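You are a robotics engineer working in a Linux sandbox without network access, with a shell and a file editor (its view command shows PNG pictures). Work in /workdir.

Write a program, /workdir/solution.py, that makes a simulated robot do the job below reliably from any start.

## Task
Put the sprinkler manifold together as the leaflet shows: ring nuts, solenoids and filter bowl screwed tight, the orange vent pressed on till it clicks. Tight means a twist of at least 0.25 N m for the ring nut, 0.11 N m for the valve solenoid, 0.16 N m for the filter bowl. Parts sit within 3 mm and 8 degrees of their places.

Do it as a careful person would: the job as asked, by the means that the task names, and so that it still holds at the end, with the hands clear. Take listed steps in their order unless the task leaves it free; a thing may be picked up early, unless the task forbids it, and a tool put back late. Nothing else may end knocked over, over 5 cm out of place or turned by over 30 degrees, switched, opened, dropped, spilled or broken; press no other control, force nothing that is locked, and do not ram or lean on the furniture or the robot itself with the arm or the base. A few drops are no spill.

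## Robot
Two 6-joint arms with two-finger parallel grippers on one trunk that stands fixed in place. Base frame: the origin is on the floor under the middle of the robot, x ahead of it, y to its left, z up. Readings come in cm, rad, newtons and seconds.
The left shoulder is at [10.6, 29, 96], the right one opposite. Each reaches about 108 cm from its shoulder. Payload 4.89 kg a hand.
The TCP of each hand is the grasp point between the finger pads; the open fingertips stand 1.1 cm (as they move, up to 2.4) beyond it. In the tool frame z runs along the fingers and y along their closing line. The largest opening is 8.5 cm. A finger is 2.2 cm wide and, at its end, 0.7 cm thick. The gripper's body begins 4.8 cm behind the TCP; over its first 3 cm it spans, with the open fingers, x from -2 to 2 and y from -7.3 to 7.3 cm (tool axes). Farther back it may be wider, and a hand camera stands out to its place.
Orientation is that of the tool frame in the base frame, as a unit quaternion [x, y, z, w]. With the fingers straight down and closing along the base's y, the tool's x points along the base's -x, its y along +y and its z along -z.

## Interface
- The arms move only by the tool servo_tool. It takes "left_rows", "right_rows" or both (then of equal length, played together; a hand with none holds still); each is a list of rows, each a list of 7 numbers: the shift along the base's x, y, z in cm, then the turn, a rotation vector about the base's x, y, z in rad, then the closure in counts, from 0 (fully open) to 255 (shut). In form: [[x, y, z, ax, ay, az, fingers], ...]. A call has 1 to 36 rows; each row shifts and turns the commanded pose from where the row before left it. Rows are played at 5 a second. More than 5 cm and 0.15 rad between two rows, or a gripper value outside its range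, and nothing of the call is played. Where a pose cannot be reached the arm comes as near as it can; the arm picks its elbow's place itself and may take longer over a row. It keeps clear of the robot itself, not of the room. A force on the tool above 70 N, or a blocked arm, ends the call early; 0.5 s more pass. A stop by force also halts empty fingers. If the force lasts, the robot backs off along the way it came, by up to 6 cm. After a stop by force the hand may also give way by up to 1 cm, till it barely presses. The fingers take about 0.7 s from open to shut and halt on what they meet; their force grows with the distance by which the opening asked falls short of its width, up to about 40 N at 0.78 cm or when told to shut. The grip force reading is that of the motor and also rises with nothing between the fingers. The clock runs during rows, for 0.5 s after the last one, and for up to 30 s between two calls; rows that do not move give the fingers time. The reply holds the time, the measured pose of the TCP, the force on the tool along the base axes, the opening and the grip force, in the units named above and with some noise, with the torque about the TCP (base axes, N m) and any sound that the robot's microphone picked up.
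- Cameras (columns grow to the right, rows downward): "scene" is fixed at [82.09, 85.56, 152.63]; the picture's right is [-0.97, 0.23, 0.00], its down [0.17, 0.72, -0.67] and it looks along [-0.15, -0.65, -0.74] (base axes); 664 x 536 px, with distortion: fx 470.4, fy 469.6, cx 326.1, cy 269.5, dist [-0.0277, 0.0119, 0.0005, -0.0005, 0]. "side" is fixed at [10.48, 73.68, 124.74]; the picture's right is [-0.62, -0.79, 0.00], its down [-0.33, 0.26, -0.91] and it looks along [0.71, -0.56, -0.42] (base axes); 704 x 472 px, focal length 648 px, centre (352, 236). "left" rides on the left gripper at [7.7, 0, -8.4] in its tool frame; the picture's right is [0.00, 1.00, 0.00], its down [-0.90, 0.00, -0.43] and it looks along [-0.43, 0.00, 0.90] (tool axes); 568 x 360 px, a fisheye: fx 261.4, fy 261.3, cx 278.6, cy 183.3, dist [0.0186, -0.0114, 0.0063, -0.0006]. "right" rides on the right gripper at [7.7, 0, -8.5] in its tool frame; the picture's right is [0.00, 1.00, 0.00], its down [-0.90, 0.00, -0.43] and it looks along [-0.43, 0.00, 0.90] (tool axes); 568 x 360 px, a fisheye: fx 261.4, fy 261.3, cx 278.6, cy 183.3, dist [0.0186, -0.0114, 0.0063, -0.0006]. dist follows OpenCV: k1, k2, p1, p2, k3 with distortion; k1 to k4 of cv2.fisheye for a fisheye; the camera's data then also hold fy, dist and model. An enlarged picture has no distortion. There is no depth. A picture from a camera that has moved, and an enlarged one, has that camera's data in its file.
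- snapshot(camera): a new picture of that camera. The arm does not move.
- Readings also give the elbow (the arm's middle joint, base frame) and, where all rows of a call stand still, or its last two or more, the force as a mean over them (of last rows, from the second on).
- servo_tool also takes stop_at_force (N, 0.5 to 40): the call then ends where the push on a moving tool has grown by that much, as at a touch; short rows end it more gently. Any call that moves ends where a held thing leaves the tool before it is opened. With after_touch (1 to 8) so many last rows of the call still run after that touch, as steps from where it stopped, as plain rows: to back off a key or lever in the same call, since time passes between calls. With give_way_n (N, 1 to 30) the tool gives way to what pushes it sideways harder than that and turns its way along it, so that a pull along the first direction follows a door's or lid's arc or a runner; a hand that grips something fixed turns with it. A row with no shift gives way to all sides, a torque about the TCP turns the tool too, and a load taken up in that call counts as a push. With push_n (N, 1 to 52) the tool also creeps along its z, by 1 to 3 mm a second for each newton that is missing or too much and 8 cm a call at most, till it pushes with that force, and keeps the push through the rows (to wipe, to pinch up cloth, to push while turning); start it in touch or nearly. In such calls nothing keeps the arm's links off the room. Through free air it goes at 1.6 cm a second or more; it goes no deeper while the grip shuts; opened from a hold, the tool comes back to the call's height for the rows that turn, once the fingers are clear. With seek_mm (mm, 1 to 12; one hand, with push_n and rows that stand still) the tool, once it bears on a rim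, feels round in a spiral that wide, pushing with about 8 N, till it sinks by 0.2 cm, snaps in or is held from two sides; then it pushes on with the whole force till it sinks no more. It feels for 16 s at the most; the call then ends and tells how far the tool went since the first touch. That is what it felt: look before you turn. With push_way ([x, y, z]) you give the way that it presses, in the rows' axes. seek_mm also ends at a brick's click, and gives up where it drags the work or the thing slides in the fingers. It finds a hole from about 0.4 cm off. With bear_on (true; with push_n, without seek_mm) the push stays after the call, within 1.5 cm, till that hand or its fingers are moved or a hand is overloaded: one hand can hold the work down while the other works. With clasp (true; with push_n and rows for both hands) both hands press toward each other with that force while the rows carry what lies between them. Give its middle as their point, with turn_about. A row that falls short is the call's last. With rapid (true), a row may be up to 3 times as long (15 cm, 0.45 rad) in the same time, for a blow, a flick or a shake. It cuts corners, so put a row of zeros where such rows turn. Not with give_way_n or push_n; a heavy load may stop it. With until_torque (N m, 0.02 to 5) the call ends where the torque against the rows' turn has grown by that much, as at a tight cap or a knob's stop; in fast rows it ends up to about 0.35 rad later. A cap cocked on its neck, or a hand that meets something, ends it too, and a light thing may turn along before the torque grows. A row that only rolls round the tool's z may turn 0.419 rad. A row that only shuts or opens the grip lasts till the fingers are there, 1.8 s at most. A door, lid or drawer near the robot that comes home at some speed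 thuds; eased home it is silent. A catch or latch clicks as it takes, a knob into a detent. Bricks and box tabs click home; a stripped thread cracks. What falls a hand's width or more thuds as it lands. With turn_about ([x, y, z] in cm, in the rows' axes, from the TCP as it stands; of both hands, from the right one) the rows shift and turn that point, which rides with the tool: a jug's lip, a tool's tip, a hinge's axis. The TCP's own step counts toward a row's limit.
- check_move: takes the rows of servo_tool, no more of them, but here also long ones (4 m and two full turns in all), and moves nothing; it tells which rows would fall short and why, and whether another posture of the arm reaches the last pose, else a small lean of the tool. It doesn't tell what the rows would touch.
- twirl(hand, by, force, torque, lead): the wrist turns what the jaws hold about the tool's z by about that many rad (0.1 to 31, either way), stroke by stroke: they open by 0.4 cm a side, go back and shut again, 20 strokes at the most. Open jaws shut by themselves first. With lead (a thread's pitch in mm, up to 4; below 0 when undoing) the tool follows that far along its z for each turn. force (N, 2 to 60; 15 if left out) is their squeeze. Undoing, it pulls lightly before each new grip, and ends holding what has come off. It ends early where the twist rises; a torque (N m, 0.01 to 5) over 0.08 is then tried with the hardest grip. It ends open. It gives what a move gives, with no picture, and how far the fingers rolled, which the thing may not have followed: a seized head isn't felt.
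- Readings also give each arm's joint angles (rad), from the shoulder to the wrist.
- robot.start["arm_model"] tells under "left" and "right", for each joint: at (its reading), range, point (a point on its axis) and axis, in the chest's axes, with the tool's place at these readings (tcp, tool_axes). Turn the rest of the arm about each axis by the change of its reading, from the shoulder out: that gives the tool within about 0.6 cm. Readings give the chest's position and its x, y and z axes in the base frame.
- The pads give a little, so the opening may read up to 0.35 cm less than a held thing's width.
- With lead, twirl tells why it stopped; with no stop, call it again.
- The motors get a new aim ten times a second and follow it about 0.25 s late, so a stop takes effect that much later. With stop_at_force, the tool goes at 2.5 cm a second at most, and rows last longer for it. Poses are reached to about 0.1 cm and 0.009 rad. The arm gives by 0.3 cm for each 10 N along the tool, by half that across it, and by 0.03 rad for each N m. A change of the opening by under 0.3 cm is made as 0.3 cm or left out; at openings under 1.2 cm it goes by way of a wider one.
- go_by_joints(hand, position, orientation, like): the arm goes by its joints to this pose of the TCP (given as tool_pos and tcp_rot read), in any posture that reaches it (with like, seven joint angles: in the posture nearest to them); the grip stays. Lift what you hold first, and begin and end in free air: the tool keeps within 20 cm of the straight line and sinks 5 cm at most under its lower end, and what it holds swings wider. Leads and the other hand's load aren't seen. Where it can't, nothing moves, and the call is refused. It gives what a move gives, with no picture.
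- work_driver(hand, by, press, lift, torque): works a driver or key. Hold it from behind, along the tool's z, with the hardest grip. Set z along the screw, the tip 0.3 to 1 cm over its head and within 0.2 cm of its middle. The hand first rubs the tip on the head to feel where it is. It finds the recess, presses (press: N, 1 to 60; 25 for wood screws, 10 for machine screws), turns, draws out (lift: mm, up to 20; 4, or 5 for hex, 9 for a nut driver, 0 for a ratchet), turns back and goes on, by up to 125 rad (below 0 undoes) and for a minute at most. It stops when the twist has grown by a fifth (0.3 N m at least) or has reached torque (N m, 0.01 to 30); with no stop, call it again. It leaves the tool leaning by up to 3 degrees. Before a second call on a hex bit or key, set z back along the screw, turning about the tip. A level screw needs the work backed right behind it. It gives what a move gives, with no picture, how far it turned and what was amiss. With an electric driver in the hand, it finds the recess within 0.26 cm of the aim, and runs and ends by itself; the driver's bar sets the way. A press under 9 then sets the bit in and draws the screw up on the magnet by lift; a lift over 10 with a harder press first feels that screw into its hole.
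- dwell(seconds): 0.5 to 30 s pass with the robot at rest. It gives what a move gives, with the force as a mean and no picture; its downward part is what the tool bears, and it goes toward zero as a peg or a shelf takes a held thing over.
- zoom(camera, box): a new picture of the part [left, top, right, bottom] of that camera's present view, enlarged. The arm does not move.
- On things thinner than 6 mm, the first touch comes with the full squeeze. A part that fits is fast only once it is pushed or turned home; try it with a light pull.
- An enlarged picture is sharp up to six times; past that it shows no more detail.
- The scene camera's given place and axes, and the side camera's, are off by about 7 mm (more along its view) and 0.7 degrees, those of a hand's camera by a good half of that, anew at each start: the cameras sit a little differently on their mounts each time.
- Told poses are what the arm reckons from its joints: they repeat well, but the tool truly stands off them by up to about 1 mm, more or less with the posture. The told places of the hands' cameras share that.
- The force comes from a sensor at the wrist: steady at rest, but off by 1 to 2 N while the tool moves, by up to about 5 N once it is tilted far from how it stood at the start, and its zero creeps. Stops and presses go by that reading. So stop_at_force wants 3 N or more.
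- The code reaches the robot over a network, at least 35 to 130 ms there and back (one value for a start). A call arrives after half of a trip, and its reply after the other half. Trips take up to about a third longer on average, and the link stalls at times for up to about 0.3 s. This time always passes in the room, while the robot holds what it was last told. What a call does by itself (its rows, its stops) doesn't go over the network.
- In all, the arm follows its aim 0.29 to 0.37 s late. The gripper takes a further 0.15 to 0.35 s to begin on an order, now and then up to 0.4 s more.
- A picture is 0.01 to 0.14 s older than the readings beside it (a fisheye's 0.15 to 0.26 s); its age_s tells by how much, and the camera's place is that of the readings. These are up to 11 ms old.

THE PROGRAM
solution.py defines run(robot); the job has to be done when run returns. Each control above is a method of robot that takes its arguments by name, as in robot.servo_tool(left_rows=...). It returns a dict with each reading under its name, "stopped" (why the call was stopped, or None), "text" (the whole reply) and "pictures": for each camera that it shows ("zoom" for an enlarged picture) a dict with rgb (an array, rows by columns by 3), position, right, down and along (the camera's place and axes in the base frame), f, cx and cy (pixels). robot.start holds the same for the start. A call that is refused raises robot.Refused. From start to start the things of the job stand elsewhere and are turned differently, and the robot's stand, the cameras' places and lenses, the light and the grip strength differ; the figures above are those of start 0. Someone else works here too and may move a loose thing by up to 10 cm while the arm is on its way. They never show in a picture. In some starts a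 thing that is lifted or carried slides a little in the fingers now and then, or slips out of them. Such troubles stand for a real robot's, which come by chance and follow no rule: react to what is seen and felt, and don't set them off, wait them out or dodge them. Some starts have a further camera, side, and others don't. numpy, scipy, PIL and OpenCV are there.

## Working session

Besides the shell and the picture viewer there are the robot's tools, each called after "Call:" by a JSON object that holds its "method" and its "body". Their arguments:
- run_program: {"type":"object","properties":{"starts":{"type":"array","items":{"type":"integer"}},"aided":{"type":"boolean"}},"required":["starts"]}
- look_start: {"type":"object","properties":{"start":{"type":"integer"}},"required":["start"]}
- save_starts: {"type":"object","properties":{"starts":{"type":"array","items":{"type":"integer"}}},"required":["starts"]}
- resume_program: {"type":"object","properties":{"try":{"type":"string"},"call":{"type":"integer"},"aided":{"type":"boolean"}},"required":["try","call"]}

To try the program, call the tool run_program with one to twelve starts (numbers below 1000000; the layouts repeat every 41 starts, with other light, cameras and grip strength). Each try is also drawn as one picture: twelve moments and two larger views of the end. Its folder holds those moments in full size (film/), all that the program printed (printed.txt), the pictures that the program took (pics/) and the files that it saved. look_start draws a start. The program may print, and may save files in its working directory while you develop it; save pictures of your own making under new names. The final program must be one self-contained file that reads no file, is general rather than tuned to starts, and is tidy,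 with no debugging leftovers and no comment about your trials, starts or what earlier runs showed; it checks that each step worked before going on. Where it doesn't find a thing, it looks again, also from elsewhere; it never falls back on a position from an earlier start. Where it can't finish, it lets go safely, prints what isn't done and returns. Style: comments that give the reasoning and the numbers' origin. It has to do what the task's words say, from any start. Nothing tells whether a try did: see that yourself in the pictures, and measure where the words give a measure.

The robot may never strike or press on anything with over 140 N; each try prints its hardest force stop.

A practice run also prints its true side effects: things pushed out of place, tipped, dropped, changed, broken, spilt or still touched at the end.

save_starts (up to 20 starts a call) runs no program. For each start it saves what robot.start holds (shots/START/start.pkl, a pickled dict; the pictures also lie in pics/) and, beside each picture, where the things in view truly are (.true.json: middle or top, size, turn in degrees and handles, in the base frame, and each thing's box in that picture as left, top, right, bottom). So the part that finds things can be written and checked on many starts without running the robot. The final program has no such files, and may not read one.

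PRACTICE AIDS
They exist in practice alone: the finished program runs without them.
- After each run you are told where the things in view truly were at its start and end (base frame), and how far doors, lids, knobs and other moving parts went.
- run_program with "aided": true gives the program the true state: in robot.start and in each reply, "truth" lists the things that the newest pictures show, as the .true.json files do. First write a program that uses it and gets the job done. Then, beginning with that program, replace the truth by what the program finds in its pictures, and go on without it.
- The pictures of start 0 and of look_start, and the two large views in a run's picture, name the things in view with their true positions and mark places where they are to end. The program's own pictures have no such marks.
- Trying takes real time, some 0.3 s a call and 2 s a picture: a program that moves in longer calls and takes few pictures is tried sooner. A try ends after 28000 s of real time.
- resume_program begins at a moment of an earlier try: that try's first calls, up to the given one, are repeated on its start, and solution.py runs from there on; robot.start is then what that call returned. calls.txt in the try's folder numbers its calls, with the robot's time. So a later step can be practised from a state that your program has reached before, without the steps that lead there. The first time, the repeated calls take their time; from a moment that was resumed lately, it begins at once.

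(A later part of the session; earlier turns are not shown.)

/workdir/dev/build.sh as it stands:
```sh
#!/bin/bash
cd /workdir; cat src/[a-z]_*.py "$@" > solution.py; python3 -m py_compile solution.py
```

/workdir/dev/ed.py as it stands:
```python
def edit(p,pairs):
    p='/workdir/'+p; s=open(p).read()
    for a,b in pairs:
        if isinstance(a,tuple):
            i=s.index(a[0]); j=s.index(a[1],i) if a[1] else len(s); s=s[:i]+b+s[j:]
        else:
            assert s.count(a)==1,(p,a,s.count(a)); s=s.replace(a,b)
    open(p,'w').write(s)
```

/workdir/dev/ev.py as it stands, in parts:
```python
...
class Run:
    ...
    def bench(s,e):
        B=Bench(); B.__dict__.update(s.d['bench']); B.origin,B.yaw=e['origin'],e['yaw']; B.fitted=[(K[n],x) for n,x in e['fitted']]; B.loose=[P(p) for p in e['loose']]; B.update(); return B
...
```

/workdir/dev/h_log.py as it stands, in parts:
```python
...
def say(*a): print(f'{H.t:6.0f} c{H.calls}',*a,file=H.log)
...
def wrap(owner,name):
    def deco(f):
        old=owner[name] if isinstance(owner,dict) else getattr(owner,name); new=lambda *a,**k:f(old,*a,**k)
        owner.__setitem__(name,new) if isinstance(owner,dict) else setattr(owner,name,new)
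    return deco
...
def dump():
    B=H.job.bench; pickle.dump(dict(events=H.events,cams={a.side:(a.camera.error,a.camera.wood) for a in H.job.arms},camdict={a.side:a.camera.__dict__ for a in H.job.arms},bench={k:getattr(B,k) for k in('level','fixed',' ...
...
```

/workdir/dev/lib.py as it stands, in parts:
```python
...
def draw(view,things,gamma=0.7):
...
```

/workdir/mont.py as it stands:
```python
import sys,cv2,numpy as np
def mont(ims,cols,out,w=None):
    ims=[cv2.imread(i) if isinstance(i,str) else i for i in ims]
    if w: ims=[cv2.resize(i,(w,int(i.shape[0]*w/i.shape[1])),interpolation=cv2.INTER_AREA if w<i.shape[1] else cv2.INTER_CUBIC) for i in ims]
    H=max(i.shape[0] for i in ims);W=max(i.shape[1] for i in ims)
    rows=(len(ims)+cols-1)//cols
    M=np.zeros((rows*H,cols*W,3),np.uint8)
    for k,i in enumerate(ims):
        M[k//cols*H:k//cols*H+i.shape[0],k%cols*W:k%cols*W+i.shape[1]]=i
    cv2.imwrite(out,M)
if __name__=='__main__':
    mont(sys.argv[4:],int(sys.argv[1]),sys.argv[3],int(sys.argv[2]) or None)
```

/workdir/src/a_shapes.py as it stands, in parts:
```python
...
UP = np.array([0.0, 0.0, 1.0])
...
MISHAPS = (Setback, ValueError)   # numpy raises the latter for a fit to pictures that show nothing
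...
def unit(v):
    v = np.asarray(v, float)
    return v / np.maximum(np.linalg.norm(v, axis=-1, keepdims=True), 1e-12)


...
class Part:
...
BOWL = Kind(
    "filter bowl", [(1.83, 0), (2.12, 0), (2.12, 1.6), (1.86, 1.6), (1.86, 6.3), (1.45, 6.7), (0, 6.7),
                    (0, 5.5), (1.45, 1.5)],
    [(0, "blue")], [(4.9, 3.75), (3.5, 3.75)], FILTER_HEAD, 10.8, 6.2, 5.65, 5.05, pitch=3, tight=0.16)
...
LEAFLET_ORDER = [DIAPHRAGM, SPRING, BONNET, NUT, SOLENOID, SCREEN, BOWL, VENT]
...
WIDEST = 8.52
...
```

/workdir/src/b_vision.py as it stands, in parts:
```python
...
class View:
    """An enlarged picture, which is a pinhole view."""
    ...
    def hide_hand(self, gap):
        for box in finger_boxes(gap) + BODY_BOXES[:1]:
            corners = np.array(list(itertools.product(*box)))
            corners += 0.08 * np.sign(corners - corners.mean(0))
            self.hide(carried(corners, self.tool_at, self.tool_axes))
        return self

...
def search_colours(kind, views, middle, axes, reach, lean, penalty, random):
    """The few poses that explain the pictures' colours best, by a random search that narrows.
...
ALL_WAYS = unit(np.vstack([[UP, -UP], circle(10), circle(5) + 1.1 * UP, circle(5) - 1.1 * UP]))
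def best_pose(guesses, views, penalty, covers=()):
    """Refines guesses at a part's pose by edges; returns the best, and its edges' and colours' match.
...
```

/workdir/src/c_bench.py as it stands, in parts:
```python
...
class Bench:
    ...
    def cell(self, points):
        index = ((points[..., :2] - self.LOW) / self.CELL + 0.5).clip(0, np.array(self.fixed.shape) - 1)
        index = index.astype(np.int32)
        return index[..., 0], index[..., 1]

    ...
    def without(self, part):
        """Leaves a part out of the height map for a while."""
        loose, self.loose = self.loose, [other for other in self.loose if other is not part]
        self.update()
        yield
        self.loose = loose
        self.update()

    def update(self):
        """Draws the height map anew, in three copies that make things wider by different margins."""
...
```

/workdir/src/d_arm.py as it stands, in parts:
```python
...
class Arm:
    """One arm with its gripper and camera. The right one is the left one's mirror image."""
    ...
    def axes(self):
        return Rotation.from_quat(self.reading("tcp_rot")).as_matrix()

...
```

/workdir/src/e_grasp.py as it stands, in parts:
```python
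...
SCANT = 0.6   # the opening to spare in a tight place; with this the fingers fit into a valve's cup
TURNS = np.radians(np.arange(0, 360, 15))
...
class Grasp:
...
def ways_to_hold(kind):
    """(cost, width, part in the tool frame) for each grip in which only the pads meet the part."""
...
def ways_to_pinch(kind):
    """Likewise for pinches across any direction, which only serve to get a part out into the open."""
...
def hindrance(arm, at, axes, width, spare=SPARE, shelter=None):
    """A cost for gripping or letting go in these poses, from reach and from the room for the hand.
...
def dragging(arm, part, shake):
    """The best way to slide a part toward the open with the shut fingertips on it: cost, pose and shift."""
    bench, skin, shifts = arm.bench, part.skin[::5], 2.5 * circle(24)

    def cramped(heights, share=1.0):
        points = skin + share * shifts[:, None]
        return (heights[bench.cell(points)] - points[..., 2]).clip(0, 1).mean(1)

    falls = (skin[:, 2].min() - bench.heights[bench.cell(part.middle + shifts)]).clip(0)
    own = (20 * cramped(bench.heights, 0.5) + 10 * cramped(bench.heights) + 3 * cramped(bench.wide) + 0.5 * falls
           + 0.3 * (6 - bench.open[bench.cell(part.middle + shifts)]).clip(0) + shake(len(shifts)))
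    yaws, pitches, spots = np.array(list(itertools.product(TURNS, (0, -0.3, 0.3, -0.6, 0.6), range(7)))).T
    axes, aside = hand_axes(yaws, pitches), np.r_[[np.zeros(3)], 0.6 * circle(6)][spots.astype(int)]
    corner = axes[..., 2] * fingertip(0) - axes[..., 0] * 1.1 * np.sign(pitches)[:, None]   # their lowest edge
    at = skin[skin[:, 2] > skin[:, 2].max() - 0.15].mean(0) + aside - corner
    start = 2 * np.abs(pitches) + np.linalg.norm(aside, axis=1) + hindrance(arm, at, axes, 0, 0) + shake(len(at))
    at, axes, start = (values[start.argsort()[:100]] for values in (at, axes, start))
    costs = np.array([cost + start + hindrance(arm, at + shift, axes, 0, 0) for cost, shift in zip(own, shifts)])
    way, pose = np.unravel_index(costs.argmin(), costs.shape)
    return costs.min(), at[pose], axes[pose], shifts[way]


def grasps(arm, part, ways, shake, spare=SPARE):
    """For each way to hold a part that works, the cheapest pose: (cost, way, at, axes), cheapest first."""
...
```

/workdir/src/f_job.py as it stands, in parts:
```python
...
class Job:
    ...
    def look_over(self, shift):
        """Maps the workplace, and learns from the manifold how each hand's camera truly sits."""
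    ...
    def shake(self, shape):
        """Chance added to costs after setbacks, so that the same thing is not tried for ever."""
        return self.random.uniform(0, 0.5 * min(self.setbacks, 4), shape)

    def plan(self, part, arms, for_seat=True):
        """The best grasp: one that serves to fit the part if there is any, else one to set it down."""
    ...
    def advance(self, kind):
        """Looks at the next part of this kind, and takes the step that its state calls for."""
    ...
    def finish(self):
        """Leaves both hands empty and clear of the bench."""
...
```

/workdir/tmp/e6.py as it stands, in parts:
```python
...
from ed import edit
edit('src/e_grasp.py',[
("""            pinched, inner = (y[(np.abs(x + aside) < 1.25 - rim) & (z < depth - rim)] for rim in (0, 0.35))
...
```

Call:
{"method": "run_program", "body": {"starts": [28,29,30,31,32,33,34]}}

```text
start 28: the program ran to its end; ended at 1735 s after 726 calls; force stops 0; side effects: none; picture: runs/036_start28/film.png
truly, at the start (base frame, cm): sprinkler manifold middle [77.1, 13.4, 77.5], turned -53.0 degrees; valve diaphragm middle [79.1, 32.6, 76.2], turned -2.0 degrees; bonnet spring middle [76.0, 38.1, 76.3], turned -173.0 degrees; valve bonnet middle [71.2, 44.4, 76.6], turned -179.0 degrees; valve diaphragm middle [100.1, 40.8, 75.0], turned 175.0 degrees; bonnet spring middle [96.6, 40.4, 74.8], turned 91.0 degrees; valve bonnet middle [89.2, 53.9, 76.1], turned 30.0 degrees; filter screen middle [71.4, 50.4, 78.1], turned -113.0 degrees; ring nut middle [71.2, -9.9, 76.1], turned -61.0 degrees; valve solenoid middle [88.8, -27.8, 76.0], turned -90.0 degrees; ring nut middle [82.6, -25.9, 76.1], turned -159.0 degrees; valve solenoid middle [84.3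, -16.8, 76.5], turned 145.0 degrees; filter bowl middle [99.0, -19.7, 76.0], turned -170.0 degrees; air vent middle [91.8, -6.1, 76.8], turned 22.0 degrees; parts board middle [83.0, -15.5, 75.0], turned -90.0 degrees; parts board middle [83.0, 41.5, 75.0], turned -90.0 degrees
truly, at the end (base frame, cm): sprinkler manifold middle [76.9, 13.6, 77.5], turned -53.0 degrees; valve diaphragm middle [74.9, 12.2, 80.1], turned -17.0 degrees; bonnet spring middle [74.9, 12.2, 80.6], turned 172.0 degrees; valve bonnet middle [74.9, 12.2, 80.9], turned 90.0 degrees; valve diaphragm middle [80.2, 5.0, 80.1], turned 142.0 degrees; bonnet spring middle [80.2, 5.0, 80.6], turned 76.0 degrees; valve bonnet middle [80.3, 5.0, 80.9], turned -12.0 degrees; filter screen middle [69.5, 19.4, 81.9], turned -143.0 degrees; ring nut middle [74.9, 12.2, 80.1], turned -53.0 degrees; valve solenoid middle [80.2, 16.1, 81.4], turned 65.0 degrees; ring nut middle [80.3, 4.9, 80.1], turned 141.0 degrees; valve solenoid middle [85.6, 8.9, 81.4], turned -58.0 degrees; filter bowl middle [69.6, 19.4, 82.4], turned -36.0 degrees; air vent middle [74.9, 23.3, 80.6], turned -53.0 degrees
The manifold is put together.

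start 29: the program ran to its end; ended at 2959 s after 1367 calls; force stops 0; side effects: none; picture: runs/036_start29/film.png
truly, at the start (base frame, cm): sprinkler manifold middle [82.2, 18.8, 77.5], turned -7.0 degrees; valve diaphragm middle [73.4, 38.0, 76.2], turned -108.0 degrees; bonnet spring middle [91.6, 53.9, 76.3], turned -131.0 degrees; valve bonnet middle [71.2, 56.2, 76.2], turned -22.0 degrees; valve diaphragm middle [93.0, 44.6, 76.2], turned -6.0 degrees; bonnet spring middle [94.2, 37.8, 76.3], turned -3.0 degrees; valve bonnet middle [81.7, 61.4, 75.4], turned -23.0 degrees; filter screen middle [86.7, 43.6, 78.1], turned -135.0 degrees; ring nut middle [77.8, -8.4, 76.1], turned -171.0 degrees; valve solenoid middle [74.1, 2.2, 75.3], turned 85.0 degrees; ring nut middle [69.7, -18.3, 75.9], turned 28.0 degrees; valve solenoid middle [85.6, -4.0, 76.5], turned -54.0 degrees; filter bowl middle [109.0, -12.4, 76.0], turned 32.0 degrees; air vent middle [94.1, 1.6, 75.4], turned -22.0 degrees; parts board middle [82.6, -11.1, 75.0], turned -91.0 degrees
truly, at the end (base frame, cm): sprinkler manifold middle [82.1, 18.8, 77.5], turned -8.0 degrees; valve diaphragm middle [81.8, 16.4, 80.1], turned -138.0 degrees; bonnet spring middle [81.8, 16.5, 80.6], turned -161.0 degrees; valve bonnet middle [81.8, 16.4, 80.9], turned -63.0 degrees; valve diaphragm middle [90.7, 15.3, 80.1], turned -36.0 degrees; bonnet spring middle [90.7, 15.3, 80.6], turned -18.0 degrees; valve bonnet middle [90.7, 15.3, 80.9], turned -68.0 degrees; filter screen middle [72.9, 17.6, 81.9], turned -166.0 degrees; ring nut middle [90.7, 15.3, 80.1], turned -167.0 degrees; valve solenoid middle [91.5, 21.8, 81.4], turned -70.0 degrees; ring nut middle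 [81.7, 16.5, 80.1], turned 30.0 degrees; valve solenoid middle [82.6, 23.0, 81.4], turned 35.0 degrees; filter bowl middle [109.0, -12.4, 76.0], turned 32.0 degrees; air vent middle [94.1, 1.6, 75.4], turned -22.0 degrees
filter bowl: there is no way to get at the filter bowl
filter bowl: there is no way to get at the filter bowl
filter bowl: there is no way to get at the filter bowl
filter bowl: there is no way to get at the filter bowl
filter bowl: there is no way to get at the filter bowl
filter bowl: there is no way to get at the filter bowl
filter bowl: there is no way to get at the filter bowl
filter bowl: there is no way to get at the filter bowl
filter bowl: there is no way to get at the filter bowl
filter bowl: there is no way to get at the filter bowl
filter bowl: there is no way to get at the filter bowl
filter bowl: there is no way to get at the filter bowl
filter bowl: there is no way to get at the filter bowl
filter bowl: there is no way to get at the filter bowl
filter bowl: there is no way to get at the filter bowl
Not fitted: filter bowl, air vent.

start 30: the program ran to its end; ended at 1607 s after 688 calls; force stops 0; side effects: none; picture: runs/036_start30/film.png
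truly, at the start (base frame, cm): sprinkler manifold middle [80.4, 14.3, 77.5], turned 165.0 degrees; valve diaphragm middle [79.1, 39.4, 76.2], turned 93.0 degrees; bonnet spring middle [78.6, 59.8, 75.1], turned 52.0 degrees; valve bonnet middle [73.1, 47.9, 76.6], turned 170.0 degrees; valve diaphragm middle [94.7, 40.0, 76.2], turned -130.0 degrees; bonnet spring middle [99.8, 44.9, 75.1], turned 47.0 degrees; valve bonnet middle [92.6, 52.7, 76.6], turned 153.0 degrees; filter screen middle [84.8, 47.9, 78.1], turned 32.0 degrees; ring nut middle [76.4, -10.3, 76.1], turned 87.0 degrees; valve solenoid middle [85.6, -8.6, 76.5], turned 133.0 degrees; ring nut middle [74.7, -20.6, 76.1], turned 34.0 degrees; valve solenoid middle [85.9, -18.4, 76.5], turned -6.0 degrees; filter bowl middle [99.9, -14.1, 76.0], turned 175.0 degrees; air vent middle [91.5, -8.2, 76.8], turned -62.0 degrees; parts board middle [83.0, 46.5, 75.0], turned -90.0 degrees; parts board middle [83.0, -10.5, 75.0], turned -90.0 degrees
truly, at the end (base frame, cm): sprinkler manifold middle [80.1, 14.6, 77.5], turned 165.0 degrees; valve diaphragm middle [80.7, 16.8, 80.1], turned 65.0 degrees; bonnet spring middle [80.6, 16.8, 80.6], turned -54.0 degrees; valve bonnet middle [80.7, 16.8, 80.9], turned 140.0 degrees; valve diaphragm middle [72.1, 19.3, 80.1], turned -146.0 degrees; bonnet spring middle [72.1, 19.3, 80.6], turned 17.0 degrees; valve bonnet middle [72.1, 19.2, 80.9], turned 121.0 degrees; filter screen middle [89.3, 14.5, 81.9], turned 2.0 degrees; ring nut middle [72.0, 19.3, 80.1], turned 93.0 degrees; valve solenoid middle [79.0, 10.5, 81.4], turned -60.0 degrees; ring nut middle [80.7, 16.9, 80.1], turned 38.0 degrees; valve solenoid middle [70.3, 12.9, 81.4], turned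 164.0 degrees; filter bowl middle [89.4, 14.5, 82.4], turned -23.0 degrees; air vent middle [87.6, 8.1, 80.6], turned -153.0 degrees
The manifold is put together.

start 31: the program ran to its end; ended at 1823 s after 789 calls; force stops 0; side effects: none; picture: runs/036_start31/film.png
truly, at the start (base frame, cm): sprinkler manifold middle [83.9, 16.3, 77.5], turned -169.0 degrees; valve diaphragm middle [76.8, 39.3, 76.2], turned -90.0 degrees; bonnet spring middle [82.2, 60.8, 75.1], turned 94.0 degrees; valve bonnet middle [73.2, 56.4, 76.6], turned 176.0 degrees; valve diaphragm middle [97.5, 44.0, 75.0], turned -34.0 degrees; bonnet spring middle [93.0, 34.7, 75.1], turned -43.0 degrees; valve bonnet middle [85.4, 52.6, 76.6], turned 41.0 degrees; filter screen middle [87.4, 61.3, 76.9], turned 154.0 degrees; ring nut middle [75.6, -4.9, 76.1], turned -90.0 degrees; valve solenoid middle [72.3, -14.0, 76.5], turned -119.0 degrees; ring nut middle [70.6, -21.3, 75.6], turned 148.0 degrees; valve solenoid middle [86.1, -13.5, 76.5], turned -2.0 degrees; filter bowl middle [93.0, -15.3, 77.2], turned 90.0 degrees; air vent middle [97.4, 0.9, 75.6], turned 61.0 degrees; parts board middle [83.0, -10.5, 75.0], turned -90.0 degrees
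truly, at the end (base frame, cm): sprinkler manifold middle [80.0, 16.4, 77.5], turned -168.0 degrees; valve diaphragm middle [79.5, 18.7, 80.1], turned -120.0 degrees; bonnet spring middle [79.4, 18.7, 80.6], turned 94.0 degrees; valve bonnet middle [79.5, 18.7, 80.9], turned 130.0 degrees; valve diaphragm middle [70.7, 16.8, 80.1], turned -58.0 degrees; bonnet spring middle [70.7, 16.8, 80.6], turned -150.0 degrees; valve bonnet middle [70.7, 16.8, 80.9], turned 10.0 degrees; filter screen middle [88.3, 20.5, 81.9], turned 124.0 degrees; ring nut middle [70.7, 16.9, 80.1], turned -84.0 degrees; valve solenoid middle [80.8, 12.3, 81.4], turned -125.0 degrees; ring nut middle [79.5, 18.7, 80.1], turned 56.0 degrees; valve solenoid middle [72.0, 10.4, 81.4], turned -75.0 degrees; filter bowl middle [88.3, 20.6, 82.4], turned 9.0 degrees; air vent middle [89.6, 14.1, 80.6], turned 43.0 degrees
filter bowl: the part slipped out of the fingers
The manifold is put together.

start 32: the program ran to its end; ended at 1750 s after 755 calls; force stops 0; side effects: none; picture: runs/036_start32/film.png
truly, at the start (base frame, cm): sprinkler manifold middle [80.0, 15.2, 77.5], turned -156.0 degrees; valve diaphragm middle [74.0, 31.8, 76.2], turned -107.0 degrees; bonnet spring middle [70.9, 52.2, 76.3], turned -104.0 degrees; valve bonnet middle [78.9, 50.3, 76.6], turned 24.0 degrees; valve diaphragm middle [96.7, 38.0, 75.0], turned 148.0 degrees; bonnet spring middle [98.7, 29.1, 75.1], turned 130.0 degrees; valve bonnet middle [74.0, 39.9, 76.6], turned -151.0 degrees; filter screen middle [84.3, 40.1, 78.1], turned 3.0 degrees; ring nut middle [70.5, -9.3, 76.1], turned 133.0 degrees; valve solenoid middle [81.0, -16.7, 76.5], turned 3.0 degrees; ring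 nut middle [75.9, -25.8, 76.1], turned 164.0 degrees; valve solenoid middle [85.8, -17.6, 76.5], turned -94.0 degrees; filter bowl middle [87.7, -26.1, 77.2], turned -41.0 degrees; air vent middle [89.6, -4.6, 75.4], turned 166.0 degrees; parts board middle [80.5, -17.2, 75.0], turned -96.0 degrees; parts board middle [82.4, 42.4, 75.0], turned -86.0 degrees
truly, at the end (base frame, cm): sprinkler manifold middle [79.8, 15.4, 77.5], turned -156.0 degrees; valve diaphragm middle [78.9, 17.7, 80.1], turned -123.0 degrees; bonnet spring middle [70.6, 14.1, 80.6], turned -134.0 degrees; valve bonnet middle [70.7, 14.1, 80.9], turned -7.0 degrees; valve diaphragm middle [70.6, 14.1, 80.1], turned 133.0 degrees; bonnet spring middle [78.9, 17.6, 80.6], turned 116.0 degrees; valve bonnet middle [78.9, 17.6, 80.9], turned 179.0 degrees; filter screen middle [87.1, 21.3, 81.9], turned -12.0 degrees; ring nut middle [78.8, 17.6, 80.1], turned 139.0 degrees; valve solenoid middle [81.5, 11.6, 81.4], turned -115.0 degrees; ring nut middle [70.6, 14.0, 80.1], turned 170.0 degrees; valve solenoid middle [73.2, 8.0, 81.4], turned -89.0 degrees; filter bowl middle [87.1, 21.2, 82.4], turned -54.0 degrees; air vent middle [89.7, 15.2, 80.6], turned 18.0 degrees
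The manifold is put together.

start 33: the program ran to its end; ended at 1644 s after 727 calls; force stops 0; side effects: none; picture: runs/036_start33/film.png
truly, at the start (base frame, cm): sprinkler manifold middle [83.6, 20.3, 77.5], turned 177.0 degrees; valve diaphragm middle [72.2, 36.6, 76.2], turned 48.0 degrees; bonnet spring middle [83.3, 43.5, 76.3], turned -143.0 degrees; valve bonnet middle [78.2, 48.7, 76.6], turned -79.0 degrees; valve diaphragm middle [100.8, 44.5, 75.0], turned -141.0 degrees; bonnet spring middle [94.0, 42.4, 76.3], turned 115.0 degrees; valve bonnet middle [74.5, 61.4, 75.4], turned -9.0 degrees; filter screen middle [81.4, 59.2, 76.9], turned -21.0 degrees; ring nut middle [71.1, -0.4, 75.7], turned 14.0 degrees; valve solenoid middle [83.7, -1.0, 76.5], turned 83.0 degrees; ring nut middle [70.6, -13.2, 76.0], turned -151.0 degrees; valve solenoid middle [80.2, -9.1, 76.5], turned -31.0 degrees; filter bowl middle [91.2, -16.1, 78.5], turned -90.0 degrees; air vent middle [90.4, -9.2, 76.8], turned -174.0 degrees; parts board middle [83.0, -10.5, 75.0], turned -90.0 degrees; parts board middle [82.5, 43.9, 75.0], turned -80.0 degrees
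truly, at the end (base frame, cm): sprinkler manifold middle [81.3, 20.4, 77.5], turned 177.0 degrees; valve diaphragm middle [81.4, 22.7, 80.1], turned 48.0 degrees; bonnet spring middle [81.4, 22.7, 80.6], turned -159.0 degrees; valve bonnet middle [72.5, 23.2, 80.9], turned -94.0 degrees; valve diaphragm middle [72.5, 23.2, 80.1], turned -157.0 degrees; bonnet spring middle [72.5, 23.2, 80.6], turned 101.0 degrees; valve bonnet middle [81.5, 22.7, 80.9], turned -24.0 degrees; filter screen middle [90.4, 22.2, 81.9], turned -51.0 degrees; ring nut middle [72.4, 23.3, 80.1], turned 36.0 degrees; valve solenoid middle [81.0, 16.2, 81.4], turned -175.0 degrees; ring nut middle [81.4, 22.7, 80.1], turned -126.0 degrees; valve solenoid middle [72.0, 16.7, 81.4], turned -146.0 degrees; filter bowl middle [90.4, 22.2, 82.4], turned -37.0 degrees; air vent middle [90.0, 15.6, 80.6], turned 126.0 degrees
The manifold is put together.

start 34: the program ran to its end; ended at 1793 s after 794 calls; force stops 0; side effects: none; picture: runs/036_start34/film.png
truly, at the start (base frame, cm): sprinkler manifold middle [80.5, 11.2, 77.5], turned -11.0 degrees; valve diaphragm middle [85.6, 34.4, 76.2], turned 76.0 degrees; bonnet spring middle [92.7, 53.8, 75.1], turned 19.0 degrees; valve bonnet middle [84.3, 42.1, 76.6], turned -180.0 degrees; valve diaphragm middle [97.0, 35.8, 75.0], turned -38.0 degrees; bonnet spring middle [90.4, 38.4, 76.3], turned -93.0 degrees; valve bonnet middle [87.0, 53.6, 76.2], turned -92.0 degrees; filter screen middle [71.3, 53.7, 76.9], turned -21.0 degrees; ring nut middle [71.1, -8.9, 76.1], turned 86.0 degrees; valve solenoid middle [87.3, -15.7, 76.5], turned -161.0 degrees; ring nut middle [70.9, -24.8, 75.8], turned -26.0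 degrees; valve solenoid middle [81.1, -15.3, 76.5], turned -54.0 degrees; filter bowl middle [99.1, -20.0, 76.0], turned 60.0 degrees; air vent middle [97.2, -4.2, 75.6], turned 12.0 degrees; parts board middle [83.0, 41.5, 75.0], turned -90.0 degrees; parts board middle [82.4, -15.5, 75.0], turned -89.0 degrees
truly, at the end (base frame, cm): sprinkler manifold middle [80.4, 11.4, 77.5], turned -11.0 degrees; valve diaphragm middle [79.8, 9.1, 80.1], turned 61.0 degrees; bonnet spring middle [79.8, 9.1, 80.6], turned -91.0 degrees; valve bonnet middle [88.7, 7.3, 80.9], turned -180.0 degrees; valve diaphragm middle [88.7, 7.3, 80.1], turned -53.0 degrees; bonnet spring middle [88.7, 7.3, 80.6], turned -122.0 degrees; valve bonnet middle [79.9, 9.1, 80.9], turned -138.0 degrees; filter screen middle [71.0, 10.8, 81.9], turned -52.0 degrees; ring nut middle [79.9, 9.1, 80.1], turned 93.0 degrees; valve solenoid middle [90.0, 13.7, 81.4], turned -144.0 degrees; ring nut middle [88.7, 7.3, 80.1], turned -34.0 degrees; valve solenoid middle [81.2, 15.5, 81.4], turned -134.0 degrees; filter bowl middle [71.1, 10.8, 82.4], turned 22.0 degrees; air vent middle [72.4, 17.3, 80.6], turned -139.0 degrees
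filter bowl: the manifold is not where it was
The manifold is put together.
```

```bash
cd /workdir; md5sum solution.py; ls runs/036_start29 runs/036_start29/film; ls runs/036_start29/pics | wc -l; ls runs/036_start29/pics | tail -4
```

```text
921374f48b338abefa417cf99087b93e  solution.py
runs/036_start29:
calls.txt
film
film.png
pics
printed.txt
solution.py

runs/036_start29/film:
00_0s.png
01_61s.png
02_143s.png
03_234s.png
04_364s.png
05_601s.png
06_1032s.png
07_1297s.png
08_1601s.png
09_1971s.png
10_2433s.png
11_2959s.png
980
996_zoom.json
996_zoom.png
998_zoom.json
998_zoom.png
```

View /workdir/runs/036_start29/film.png

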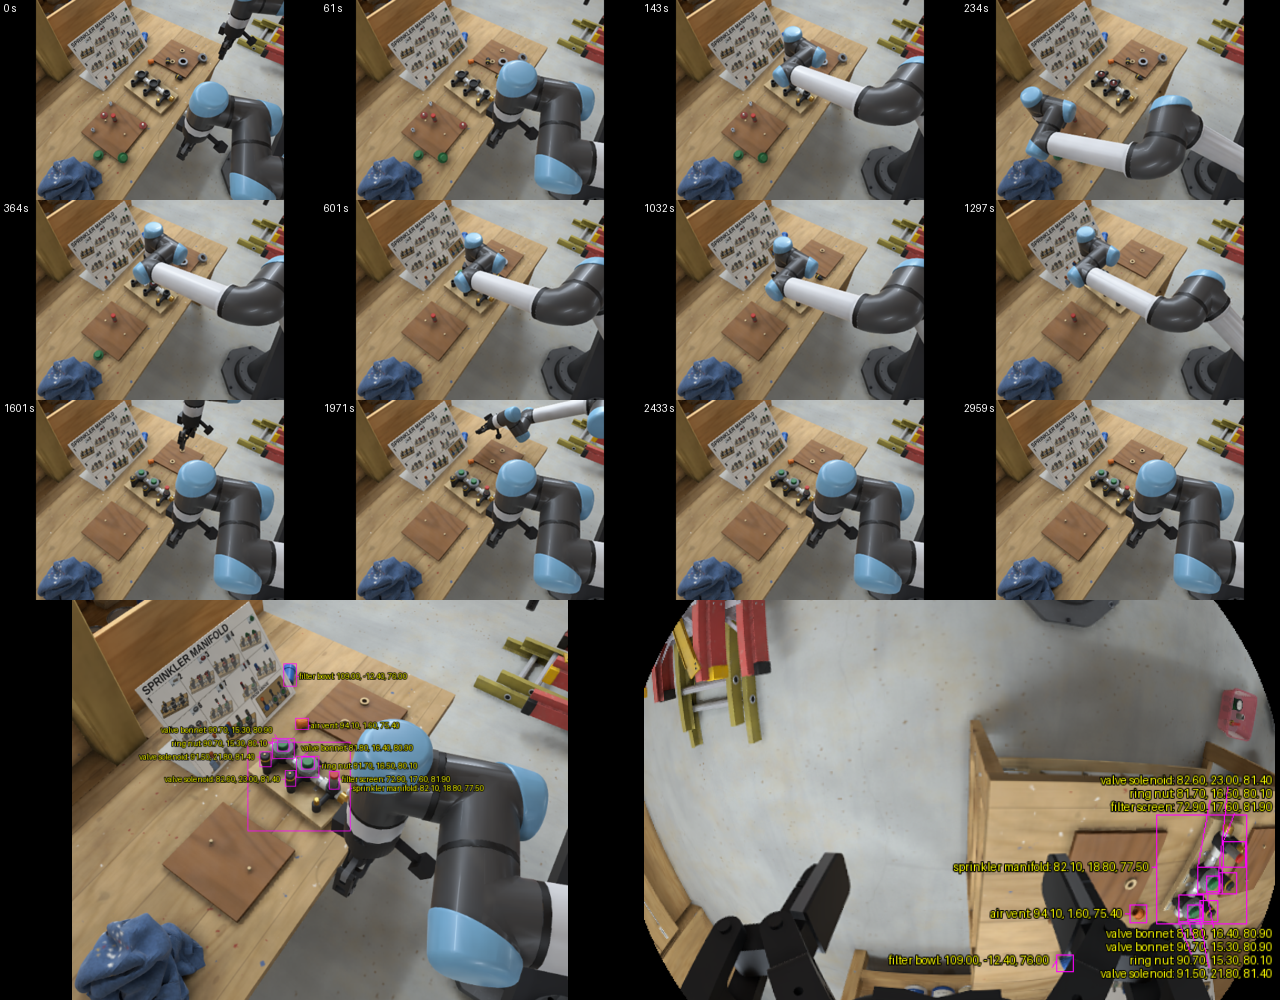

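```bash
cd /workdir; cat dev/lib.py dev/ev.py | head -90; ls runs/036_start29/pics | sort -n | head -12; ls runs/036_start29/pics | sort -n | tail -8; cat runs/036_start29/pics/$(ls runs/036_start29/pics | sort -n | grep json | tail -1)
```

```text
import glob,sys,pickle,time
sys.path.insert(0,'/workdir')
from mont import mont
exec(''.join(open(f).read() for f in sorted(glob.glob('/workdir/src/[a-z]_*.py'))))
np.set_printoptions(precision=2,suppress=True,linewidth=200)
NAME={'valve diaphragm':DIAPHRAGM,'bonnet spring':SPRING,'valve bonnet':BONNET,'ring nut':NUT,'valve solenoid':SOLENOID,'filter screen':SCREEN,'filter bowl':BOWL,'air vent':VENT}
def draw(view,things,gamma=0.7):
    im=(255*(view.rgb[...,::-1]/255.)**gamma).astype(np.uint8).copy()
    im[~view.clear]=im[~view.clear]//2+np.uint8([60,0,0])
    for t in things:
        sol,o,F=([t.kind.solid],t.middle,frame(t.axis)) if isinstance(t,Part) else t
        eye=(view.place()[0]-o)@F; P=np.vstack([s.edges(eye,0.15)[0] for s in sol])
        rays=P[:,None]+unit(eye-P)[:,None]*SIGHT_STEPS[:,None]
        P=P[np.all([s.distance(rays).min(1)>-0.045 for s in sol],0)]
        for u in view.project(P@F.T+o).clip(-1e4,1e4): cv2.circle(im,tuple(np.round(u*16).astype(int)),12,(255,0,255),-1,cv2.LINE_AA,4)
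    return im
def camera_of(start,side):
    st=pickle.load(open(f'/workdir/shots/{start}/start.pkl','rb')); return Camera(st['pictures'][side],np.array(st[side+'_tool_pos']),Rotation.from_quat(st[side+'_tcp_rot']).as_matrix())
CAMERA_AT=np.array([7.7,0,-8.45]); CAMERA_AXES=turn([0,-.445,0])@spin(np.pi/2)
from lib import *
from PIL import Image
from multiprocessing import Pool
import os
K={k.name:k for k in LEAFLET_ORDER}
def P(t): return t and Part(K[t[0]],np.array(t[1]),np.array(t[2]))
class Run:
    def __init__(s,run,start):
        s.dir=f'/workdir/runs/{run:03d}_start{start}'; s.start=start; d=pickle.load(open(s.dir+'/log.pkl','rb')); s.events=d['events']; s.d=d; s.cams={}
        s.files=sorted(glob.glob(s.dir+'/pics/*_zoom.png'),key=lambda f:int(os.path.basename(f).split('_')[0]))
        for k,(e,w) in d['cams'].items():
            s.cams[k]=c=camera_of(0 if 'camdict' in d else start,k); c.error,c.wood=e,w; c.__dict__.update(d.get('camdict',{}).get(k,{}))
    def view(s,v): return View({**v,'rgb':np.array(Image.open(s.files[v['n']]).convert('RGB'))},s.cams[v['side']]).hide_hand(v['gap'])
    def views(s,e): return [s.view(v) for v in e['views']]
    def of(s,name): return [e for e in s.events if e['e']==name]
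    def at(s,n): return [e for e in s.events if any(v['n']==n for v in e.get('views',[]))]
    def bench(s,e):
        B=Bench(); B.__dict__.update(s.d['bench']); B.origin,B.yaw=e['origin'],e['yaw']; B.fitted=[(K[n],x) for n,x in e['fitted']]; B.loose=[P(p) for p in e['loose']]; B.update(); return B
def true_of(e,p):
    T=[t for t in e['truth'] if NAME.get(t['name']) is p.kind]
    return min(T,key=lambda t:np.linalg.norm(p.middle-t['centre'])) if T else None
def label(im,text): cv2.putText(im,text,(6,26),0,0.9,(0,255,255),2); return im
000_left.json
000_left.png
000_right.json
000_right.png
000_scene.json
000_scene.png
000_side.json
000_side.png
003_zoom.json
003_zoom.png
006_zoom.json
006_zoom.png
1423_zoom.json
1423_zoom.png
1427_zoom.json
1427_zoom.png
1431_zoom.json
1431_zoom.png
1434_zoom.json
1434_zoom.png
{"position": [92.69, -10.74, 91.62], "right": [0.1235, 0.9924, -0.0028], "down": [0.3205, -0.0373, 0.9465], "along": [0.9392, -0.1178, -0.3227], "f": 812.1, "cx": 284.2, "cy": 684.5, "age_s": 0.224}
```

Call:
{"method": "save_starts", "body": {"starts": [29]}}

```text
shots/29: start.pkl, pics/000_scene.true.json, pics/000_right.true.json, pics/000_left.true.json, pics/000_side.true.json
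```

```bash
cd /workdir; cat > dev/replay.py <<'E'
from lib import *
import json,os
from PIL import Image
def pics(folder):
    fs=sorted(glob.glob(f'/workdir/runs/{folder}/pics/*_zoom.png'),key=lambda f:int(os.path.basename(f).split('_')[0]))
    return fs
def load(f):
    d=json.load(open(f[:-4]+'.json')); d={k:(np.array(v) if isinstance(v,list) else v) for k,v in d.items()}; d['rgb']=np.array(Image.open(f).convert('RGB')); return d
class Rb: Refused=KeyError
def job_of(folder,start,counts=(6,6)):
    fs=pics(folder); r=Rb(); r.start=pickle.load(open(f'/workdir/shots/{start}/start.pkl','rb')); job=Job(r); it=iter(fs); counts=list(counts)
    Arm.park=lambda s:None; Arm.travel=lambda s,*a,**k:None; Arm.grip=lambda s,g:None
    Arm.zoom=lambda s,box:View(load(next(it)),s.camera)
    job.look_over(0); return job,fs
if __name__=='__main__':
    job,fs=job_of(sys.argv[1],int(sys.argv[2])); B=job.bench
    print(B.origin,B.yaw,B.leaflet[0],B.leaflet[1][:,0],[(p.kind.name,p.middle) for p in B.loose])
    pickle.dump(dict(bench={k:getattr(B,k) for k in('level','fixed','boards','bare','open','leaflet','origin','yaw')},loose=[(p.kind.name,p.middle,p.axis) for p in B.loose],cams={a.side:a.camera.__dict__ for a in job.arms}),open(f'/workdir/tmp/b{sys.argv[2]}.pkl','wb'))
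    im=cv2.applyColorMap(np.uint8((B.heights-74).clip(0,16)*15),cv2.COLORMAP_JET)[::-1,::-1]; cv2.imwrite('/workdir/tmp/map.png',cv2.resize(im,None,fx=1.5,fy=1.5))
    vs=[View(load(f),job.right.camera).hide_hand(WIDEST) for f in fs[-3:]]
    cv2.imwrite('/workdir/tmp/m.png',np.vstack([np.hstack([cv2.resize(draw(v,[]),(385,385)) for v in vs]),cv2.resize(im,(1155,675))]))
E
cd dev; time python3 replay.py 036_start29 29
```

```text
[82.16 18.62 73.97] 6.155352602390135 [104.  12.  74.] [1. 0. 0.] [('bonnet', array([71.16, 56.04, 76.19])), ('bonnet', array([81.66, 61.33, 75.39])), ('diaphragm', array([73.43, 37.89, 76.3 ])), ('diaphragm', array([93.04, 44.48, 76.32])), ('air vent', array([93.91,  1.57, 75.69])), ('ring nut', array([ 69.63, -18.3 ,  76.02])), ('spring', array([91.67, 53.77, 76.36])), ('filter screen', array([86.67, 43.46, 78.13])), ('spring', array([94.14, 37.65, 76.45])), ('ring nut', array([77.68, -8.47, 76.27])), ('filter bowl', array([106.24, -11.38,  78.47])), ('solenoid', array([85.51, -3.93, 76.58])), ('solenoid', array([73.9 ,  2.07, 75.46]))]
real	0m32.524s
user	0m34.499s
sys	0m1.084s
```

View /workdir/tmp/m.png

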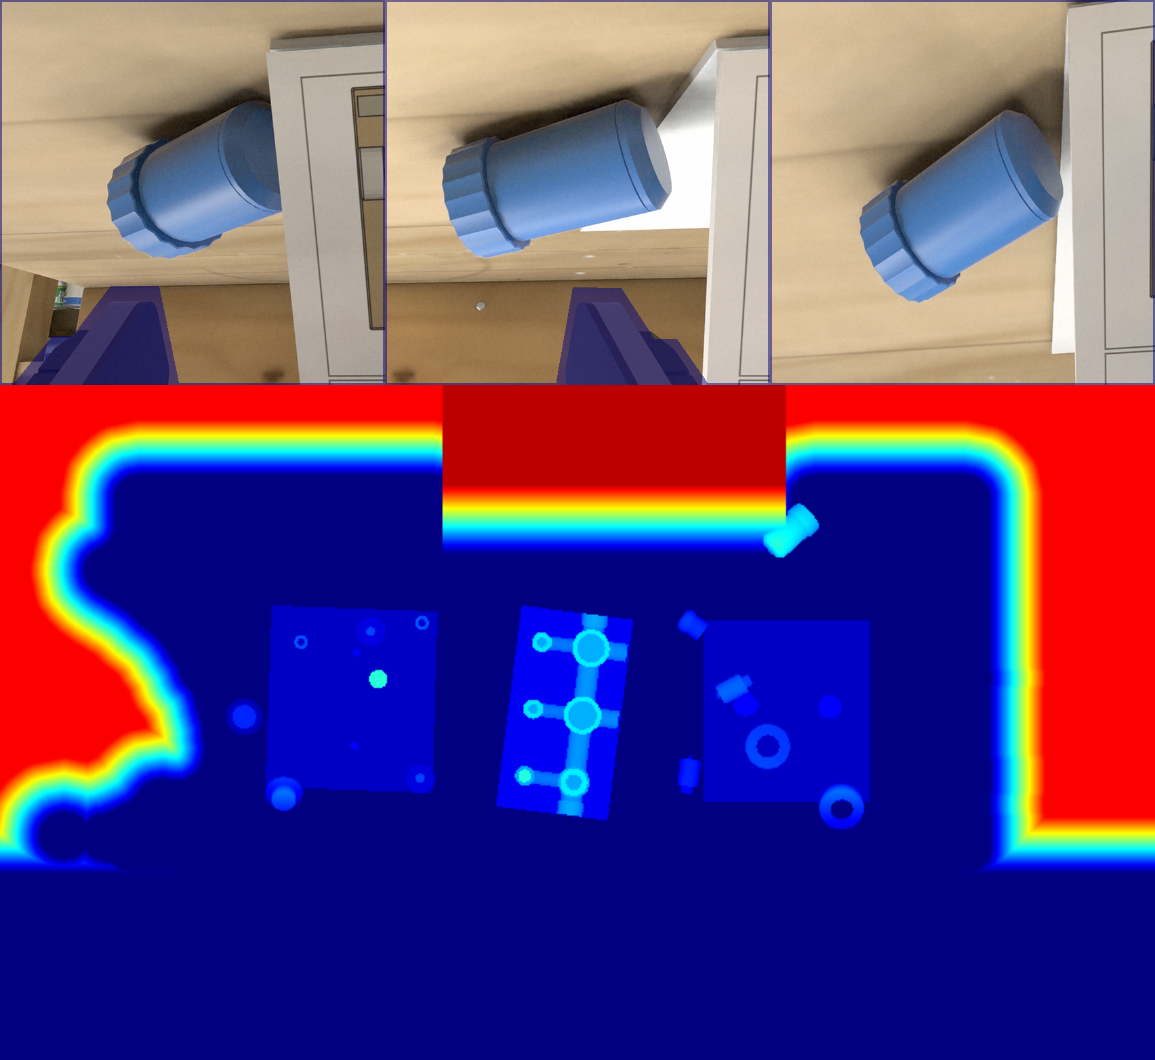

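```bash
cd /workdir; cat > dev/t29.py <<'E'
from replay import *
def setup(start=29):
    d=pickle.load(open(f'/workdir/tmp/b{start}.pkl','rb')); r=Rb(); r.start=pickle.load(open(f'/workdir/shots/{start}/start.pkl','rb')); job=Job(r); B=job.bench; B.__dict__.update(d['bench'])
    for a in job.arms: a.camera.__dict__.update(d['cams'][a.side])
    K={k.name:k for k in LEAFLET_ORDER}; B.loose=[Part(K[n],m,a) for n,m,a in d['loose'] if n in('air vent',)]; B.update(); return job
if __name__=='__main__':
    job=setup(); B=job.bench; fs=pics('036_start29'); R=job.right
    vs=[View(load(f),R.camera).hide_hand(WIDEST) for f in fs[-3:]]
    g=search_colours(BOWL,vs,np.array([109,-12.4,76.]),ALL_WAYS,.8,.45,B.unrest,job.random); part,e,c=best_pose(g,vs,B.unrest); print(part.middle,part.axis,e,c,R.base,R.upper,R.fore,R.hand,R.link,R.offset)
    pickle.dump((part.middle,part.axis),open('/workdir/tmp/bowl29.pkl','wb'))
    def count(tag):
        for arm in job.arms:
            t=time.time(); a=grasps(arm,part,ways_to_hold(BOWL),job.shake); b=grasps(arm,part,ways_to_hold(BOWL)+ways_to_pinch(BOWL),job.shake,SCANT)
            print(tag,arm.side,len(a),len(b),[(round(x[0],1),x[1][1],x[3][:,2].round(2),x[3][:,1].round(2)) for x in b[:3]],'drag',dragging(arm,part,job.shake)[0],round(time.time()-t))
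    count('map')
    B.fixed[:]=np.where(B.fixed>0,B.level,0); B.update(); count('flat')
E
cd dev; time python3 t29.py
```

```text
[109.22 -12.59  75.97] [-0.51  0.86 -0.07] 0.5301404595375061 0.7484936362482381 [  5.99 -41.99  96.01] 42.500529255606565 39.19482329575151 24.197616999999997 9.996315000000003 13.406937999999998
map left 0 0 [] drag inf 0
map right 0 0 [] drag inf 0
flat left 0 0 [] drag inf 0
flat right 2 5 [(np.float64(1.5), np.float64(6.7), array([ 0.63,  0.32, -0.71]), array([-0.51,  0.86, -0.07])), (np.float64(1.7), np.float64(6.7), array([ 0.63,  0.32, -0.71]), array([ 0.51, -0.86,  0.07])), (np.float64(2.2), np.float64(6.8), array([ 0.76,  0.41, -0.5 ]), array([ 0.51, -0.86,  0.07]))] drag inf 0
real	0m2.363s
user	0m2.488s
sys	0m0.080s
```

```bash
cd /workdir; python3 - <<'E'
import sys; sys.path.insert(0,'dev')
from ed import edit
edit('src/e_grasp.py',[
('''    """The best way to slide a part toward the open with the shut fingertips on it: cost, pose and shift."""
''','''    """The best way to move a part with the shut fingertips on it: cost, pose and shift.

    It is to get into the open, and to where the hand need not be tilted to reach it.
    """
'''),
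('''    own = (20 * cramped(bench.heights, 0.5) + 10 * cramped(bench.heights) + 3 * cramped(bench.wide) + 0.5 * falls
           + 0.3 * (6 - bench.open[bench.cell(part.middle + shifts)]).clip(0) + shake(len(shifts)))
    yaws, pitches, spots = np.array(list(itertools.product(TURNS, (0, -0.3, 0.3, -0.6, 0.6), range(7)))).T
''','''    far = np.linalg.norm((part.middle + shifts - arm.base)[:, :2], axis=1) - (arm.upper + arm.fore + arm.link)
    own = (20 * cramped(bench.heights, 0.5) + 10 * cramped(bench.heights) + 3 * cramped(bench.wide) + 0.5 * falls
           + far.clip(0) + 0.3 * (6 - bench.open[bench.cell(part.middle + shifts)]).clip(0) + shake(len(shifts)))
    yaws, pitches, spots = np.array(list(itertools.product(TURNS, 0.2 * np.arange(-6, 7), range(7)))).T
'''),
('''    at, axes, start = (values[start.argsort()[:100]] for values in (at, axes, start))
    costs = np.array([cost + start + hindrance(arm, at + shift, axes, 0, 0) for cost, shift in zip(own, shifts)])
''','''    at, axes, aside, start = (values[start.argsort()[:100]] for values in (at, axes, aside, start))
    # A part that rolls goes half as far as the fingertips, so they begin a quarter of the way behind its crest.
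    rolling = np.cross(part.axis, UP)
    costs = np.array([cost + start + 3 * np.abs((aside + shift / 4) @ rolling) + hindrance(arm, at + shift, axes, 0, 0)
                      for cost, shift in zip(own, shifts)])
''')])
E
awk 'length>120{print FILENAME": "FNR}' src/*.py
cat > dev/t29b.py <<'E'
from t29 import *
job=setup(); B=job.bench; R=job.right; m,a=pickle.load(open('/workdir/tmp/bowl29.pkl','rb')); part=Part(BOWL,m,a); B.loose.append(part); B.update()
for i in range(10):
    g=job.plan(part,[R])
    if g: print('grasp',g.width,g.rough,g.axes[:,2],part.middle); break
    t=time.time()
    with B.without(part): c,at,ax,sh=dragging(R,part,job.shake)
    print(i,round(c,1),part.middle,'at',at,'z',ax[:,2],'x',ax[:,0],'shift',sh,round(time.time()-t,1))
    r=unit(np.cross(part.axis,UP)); part.middle=part.middle+sh-0.5*r*(sh@r); job.setbacks+=1; B.update()
E
cd dev; python3 t29b.py
```

```text
0 22.1 [109.22 -12.59  75.97] at [109.38 -15.3   80.44] z [ 0.84  0.   -0.54] x [-0.54  0.   -0.84] shift [-0.65 -2.41  0.  ] 0.2
1 17.6 [109.34 -14.56  75.97] at [109.81 -16.74  80.44] z [ 0.84  0.   -0.54] x [-0.54  0.   -0.84] shift [-2.17 -1.25  0.  ] 0.2
2 15.4 [108.25 -15.17  75.97] at [108.92 -17.08  80.68] z [ 0.69  0.19 -0.7 ] x [-0.67 -0.18 -0.72] shift [-2.5  0.   0. ] 0.2
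3 14.2 [106.68 -14.63  75.97] at [107.61 -16.81  80.68] z [ 0.72  0.   -0.7 ] x [-0.7   0.   -0.72] shift [-2.41 -0.65  0.  ] 0.2
grasp 6.7 False [ 0.46  0.2  -0.86] [105.3  -14.66  75.97]
```

```bash
cd /workdir; cat > dev/h_only.py <<'E'

# ======== development harness: only the bowl, till it stands within the left hand's reach
@wrap(globals(),'dragging')
def _(old,*a): r=old(*a); say('  drag cost',round(r[0],1),'at',r[1],'z',r[2][:,2],'shift',r[3]); return r
def plain_run(robot):
    job=Job(robot); job.look_over(0)
    for _ in range(12):
        try: job.advance(BOWL)
        except MISHAPS: job.setbacks+=1; job.stale=True
        if any(p.kind is BOWL and p.axis[2]>.95 and p.middle[0]<95 for p in job.bench.loose): break
    job.finish()
E
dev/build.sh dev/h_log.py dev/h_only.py
```

```text
(no output)
```

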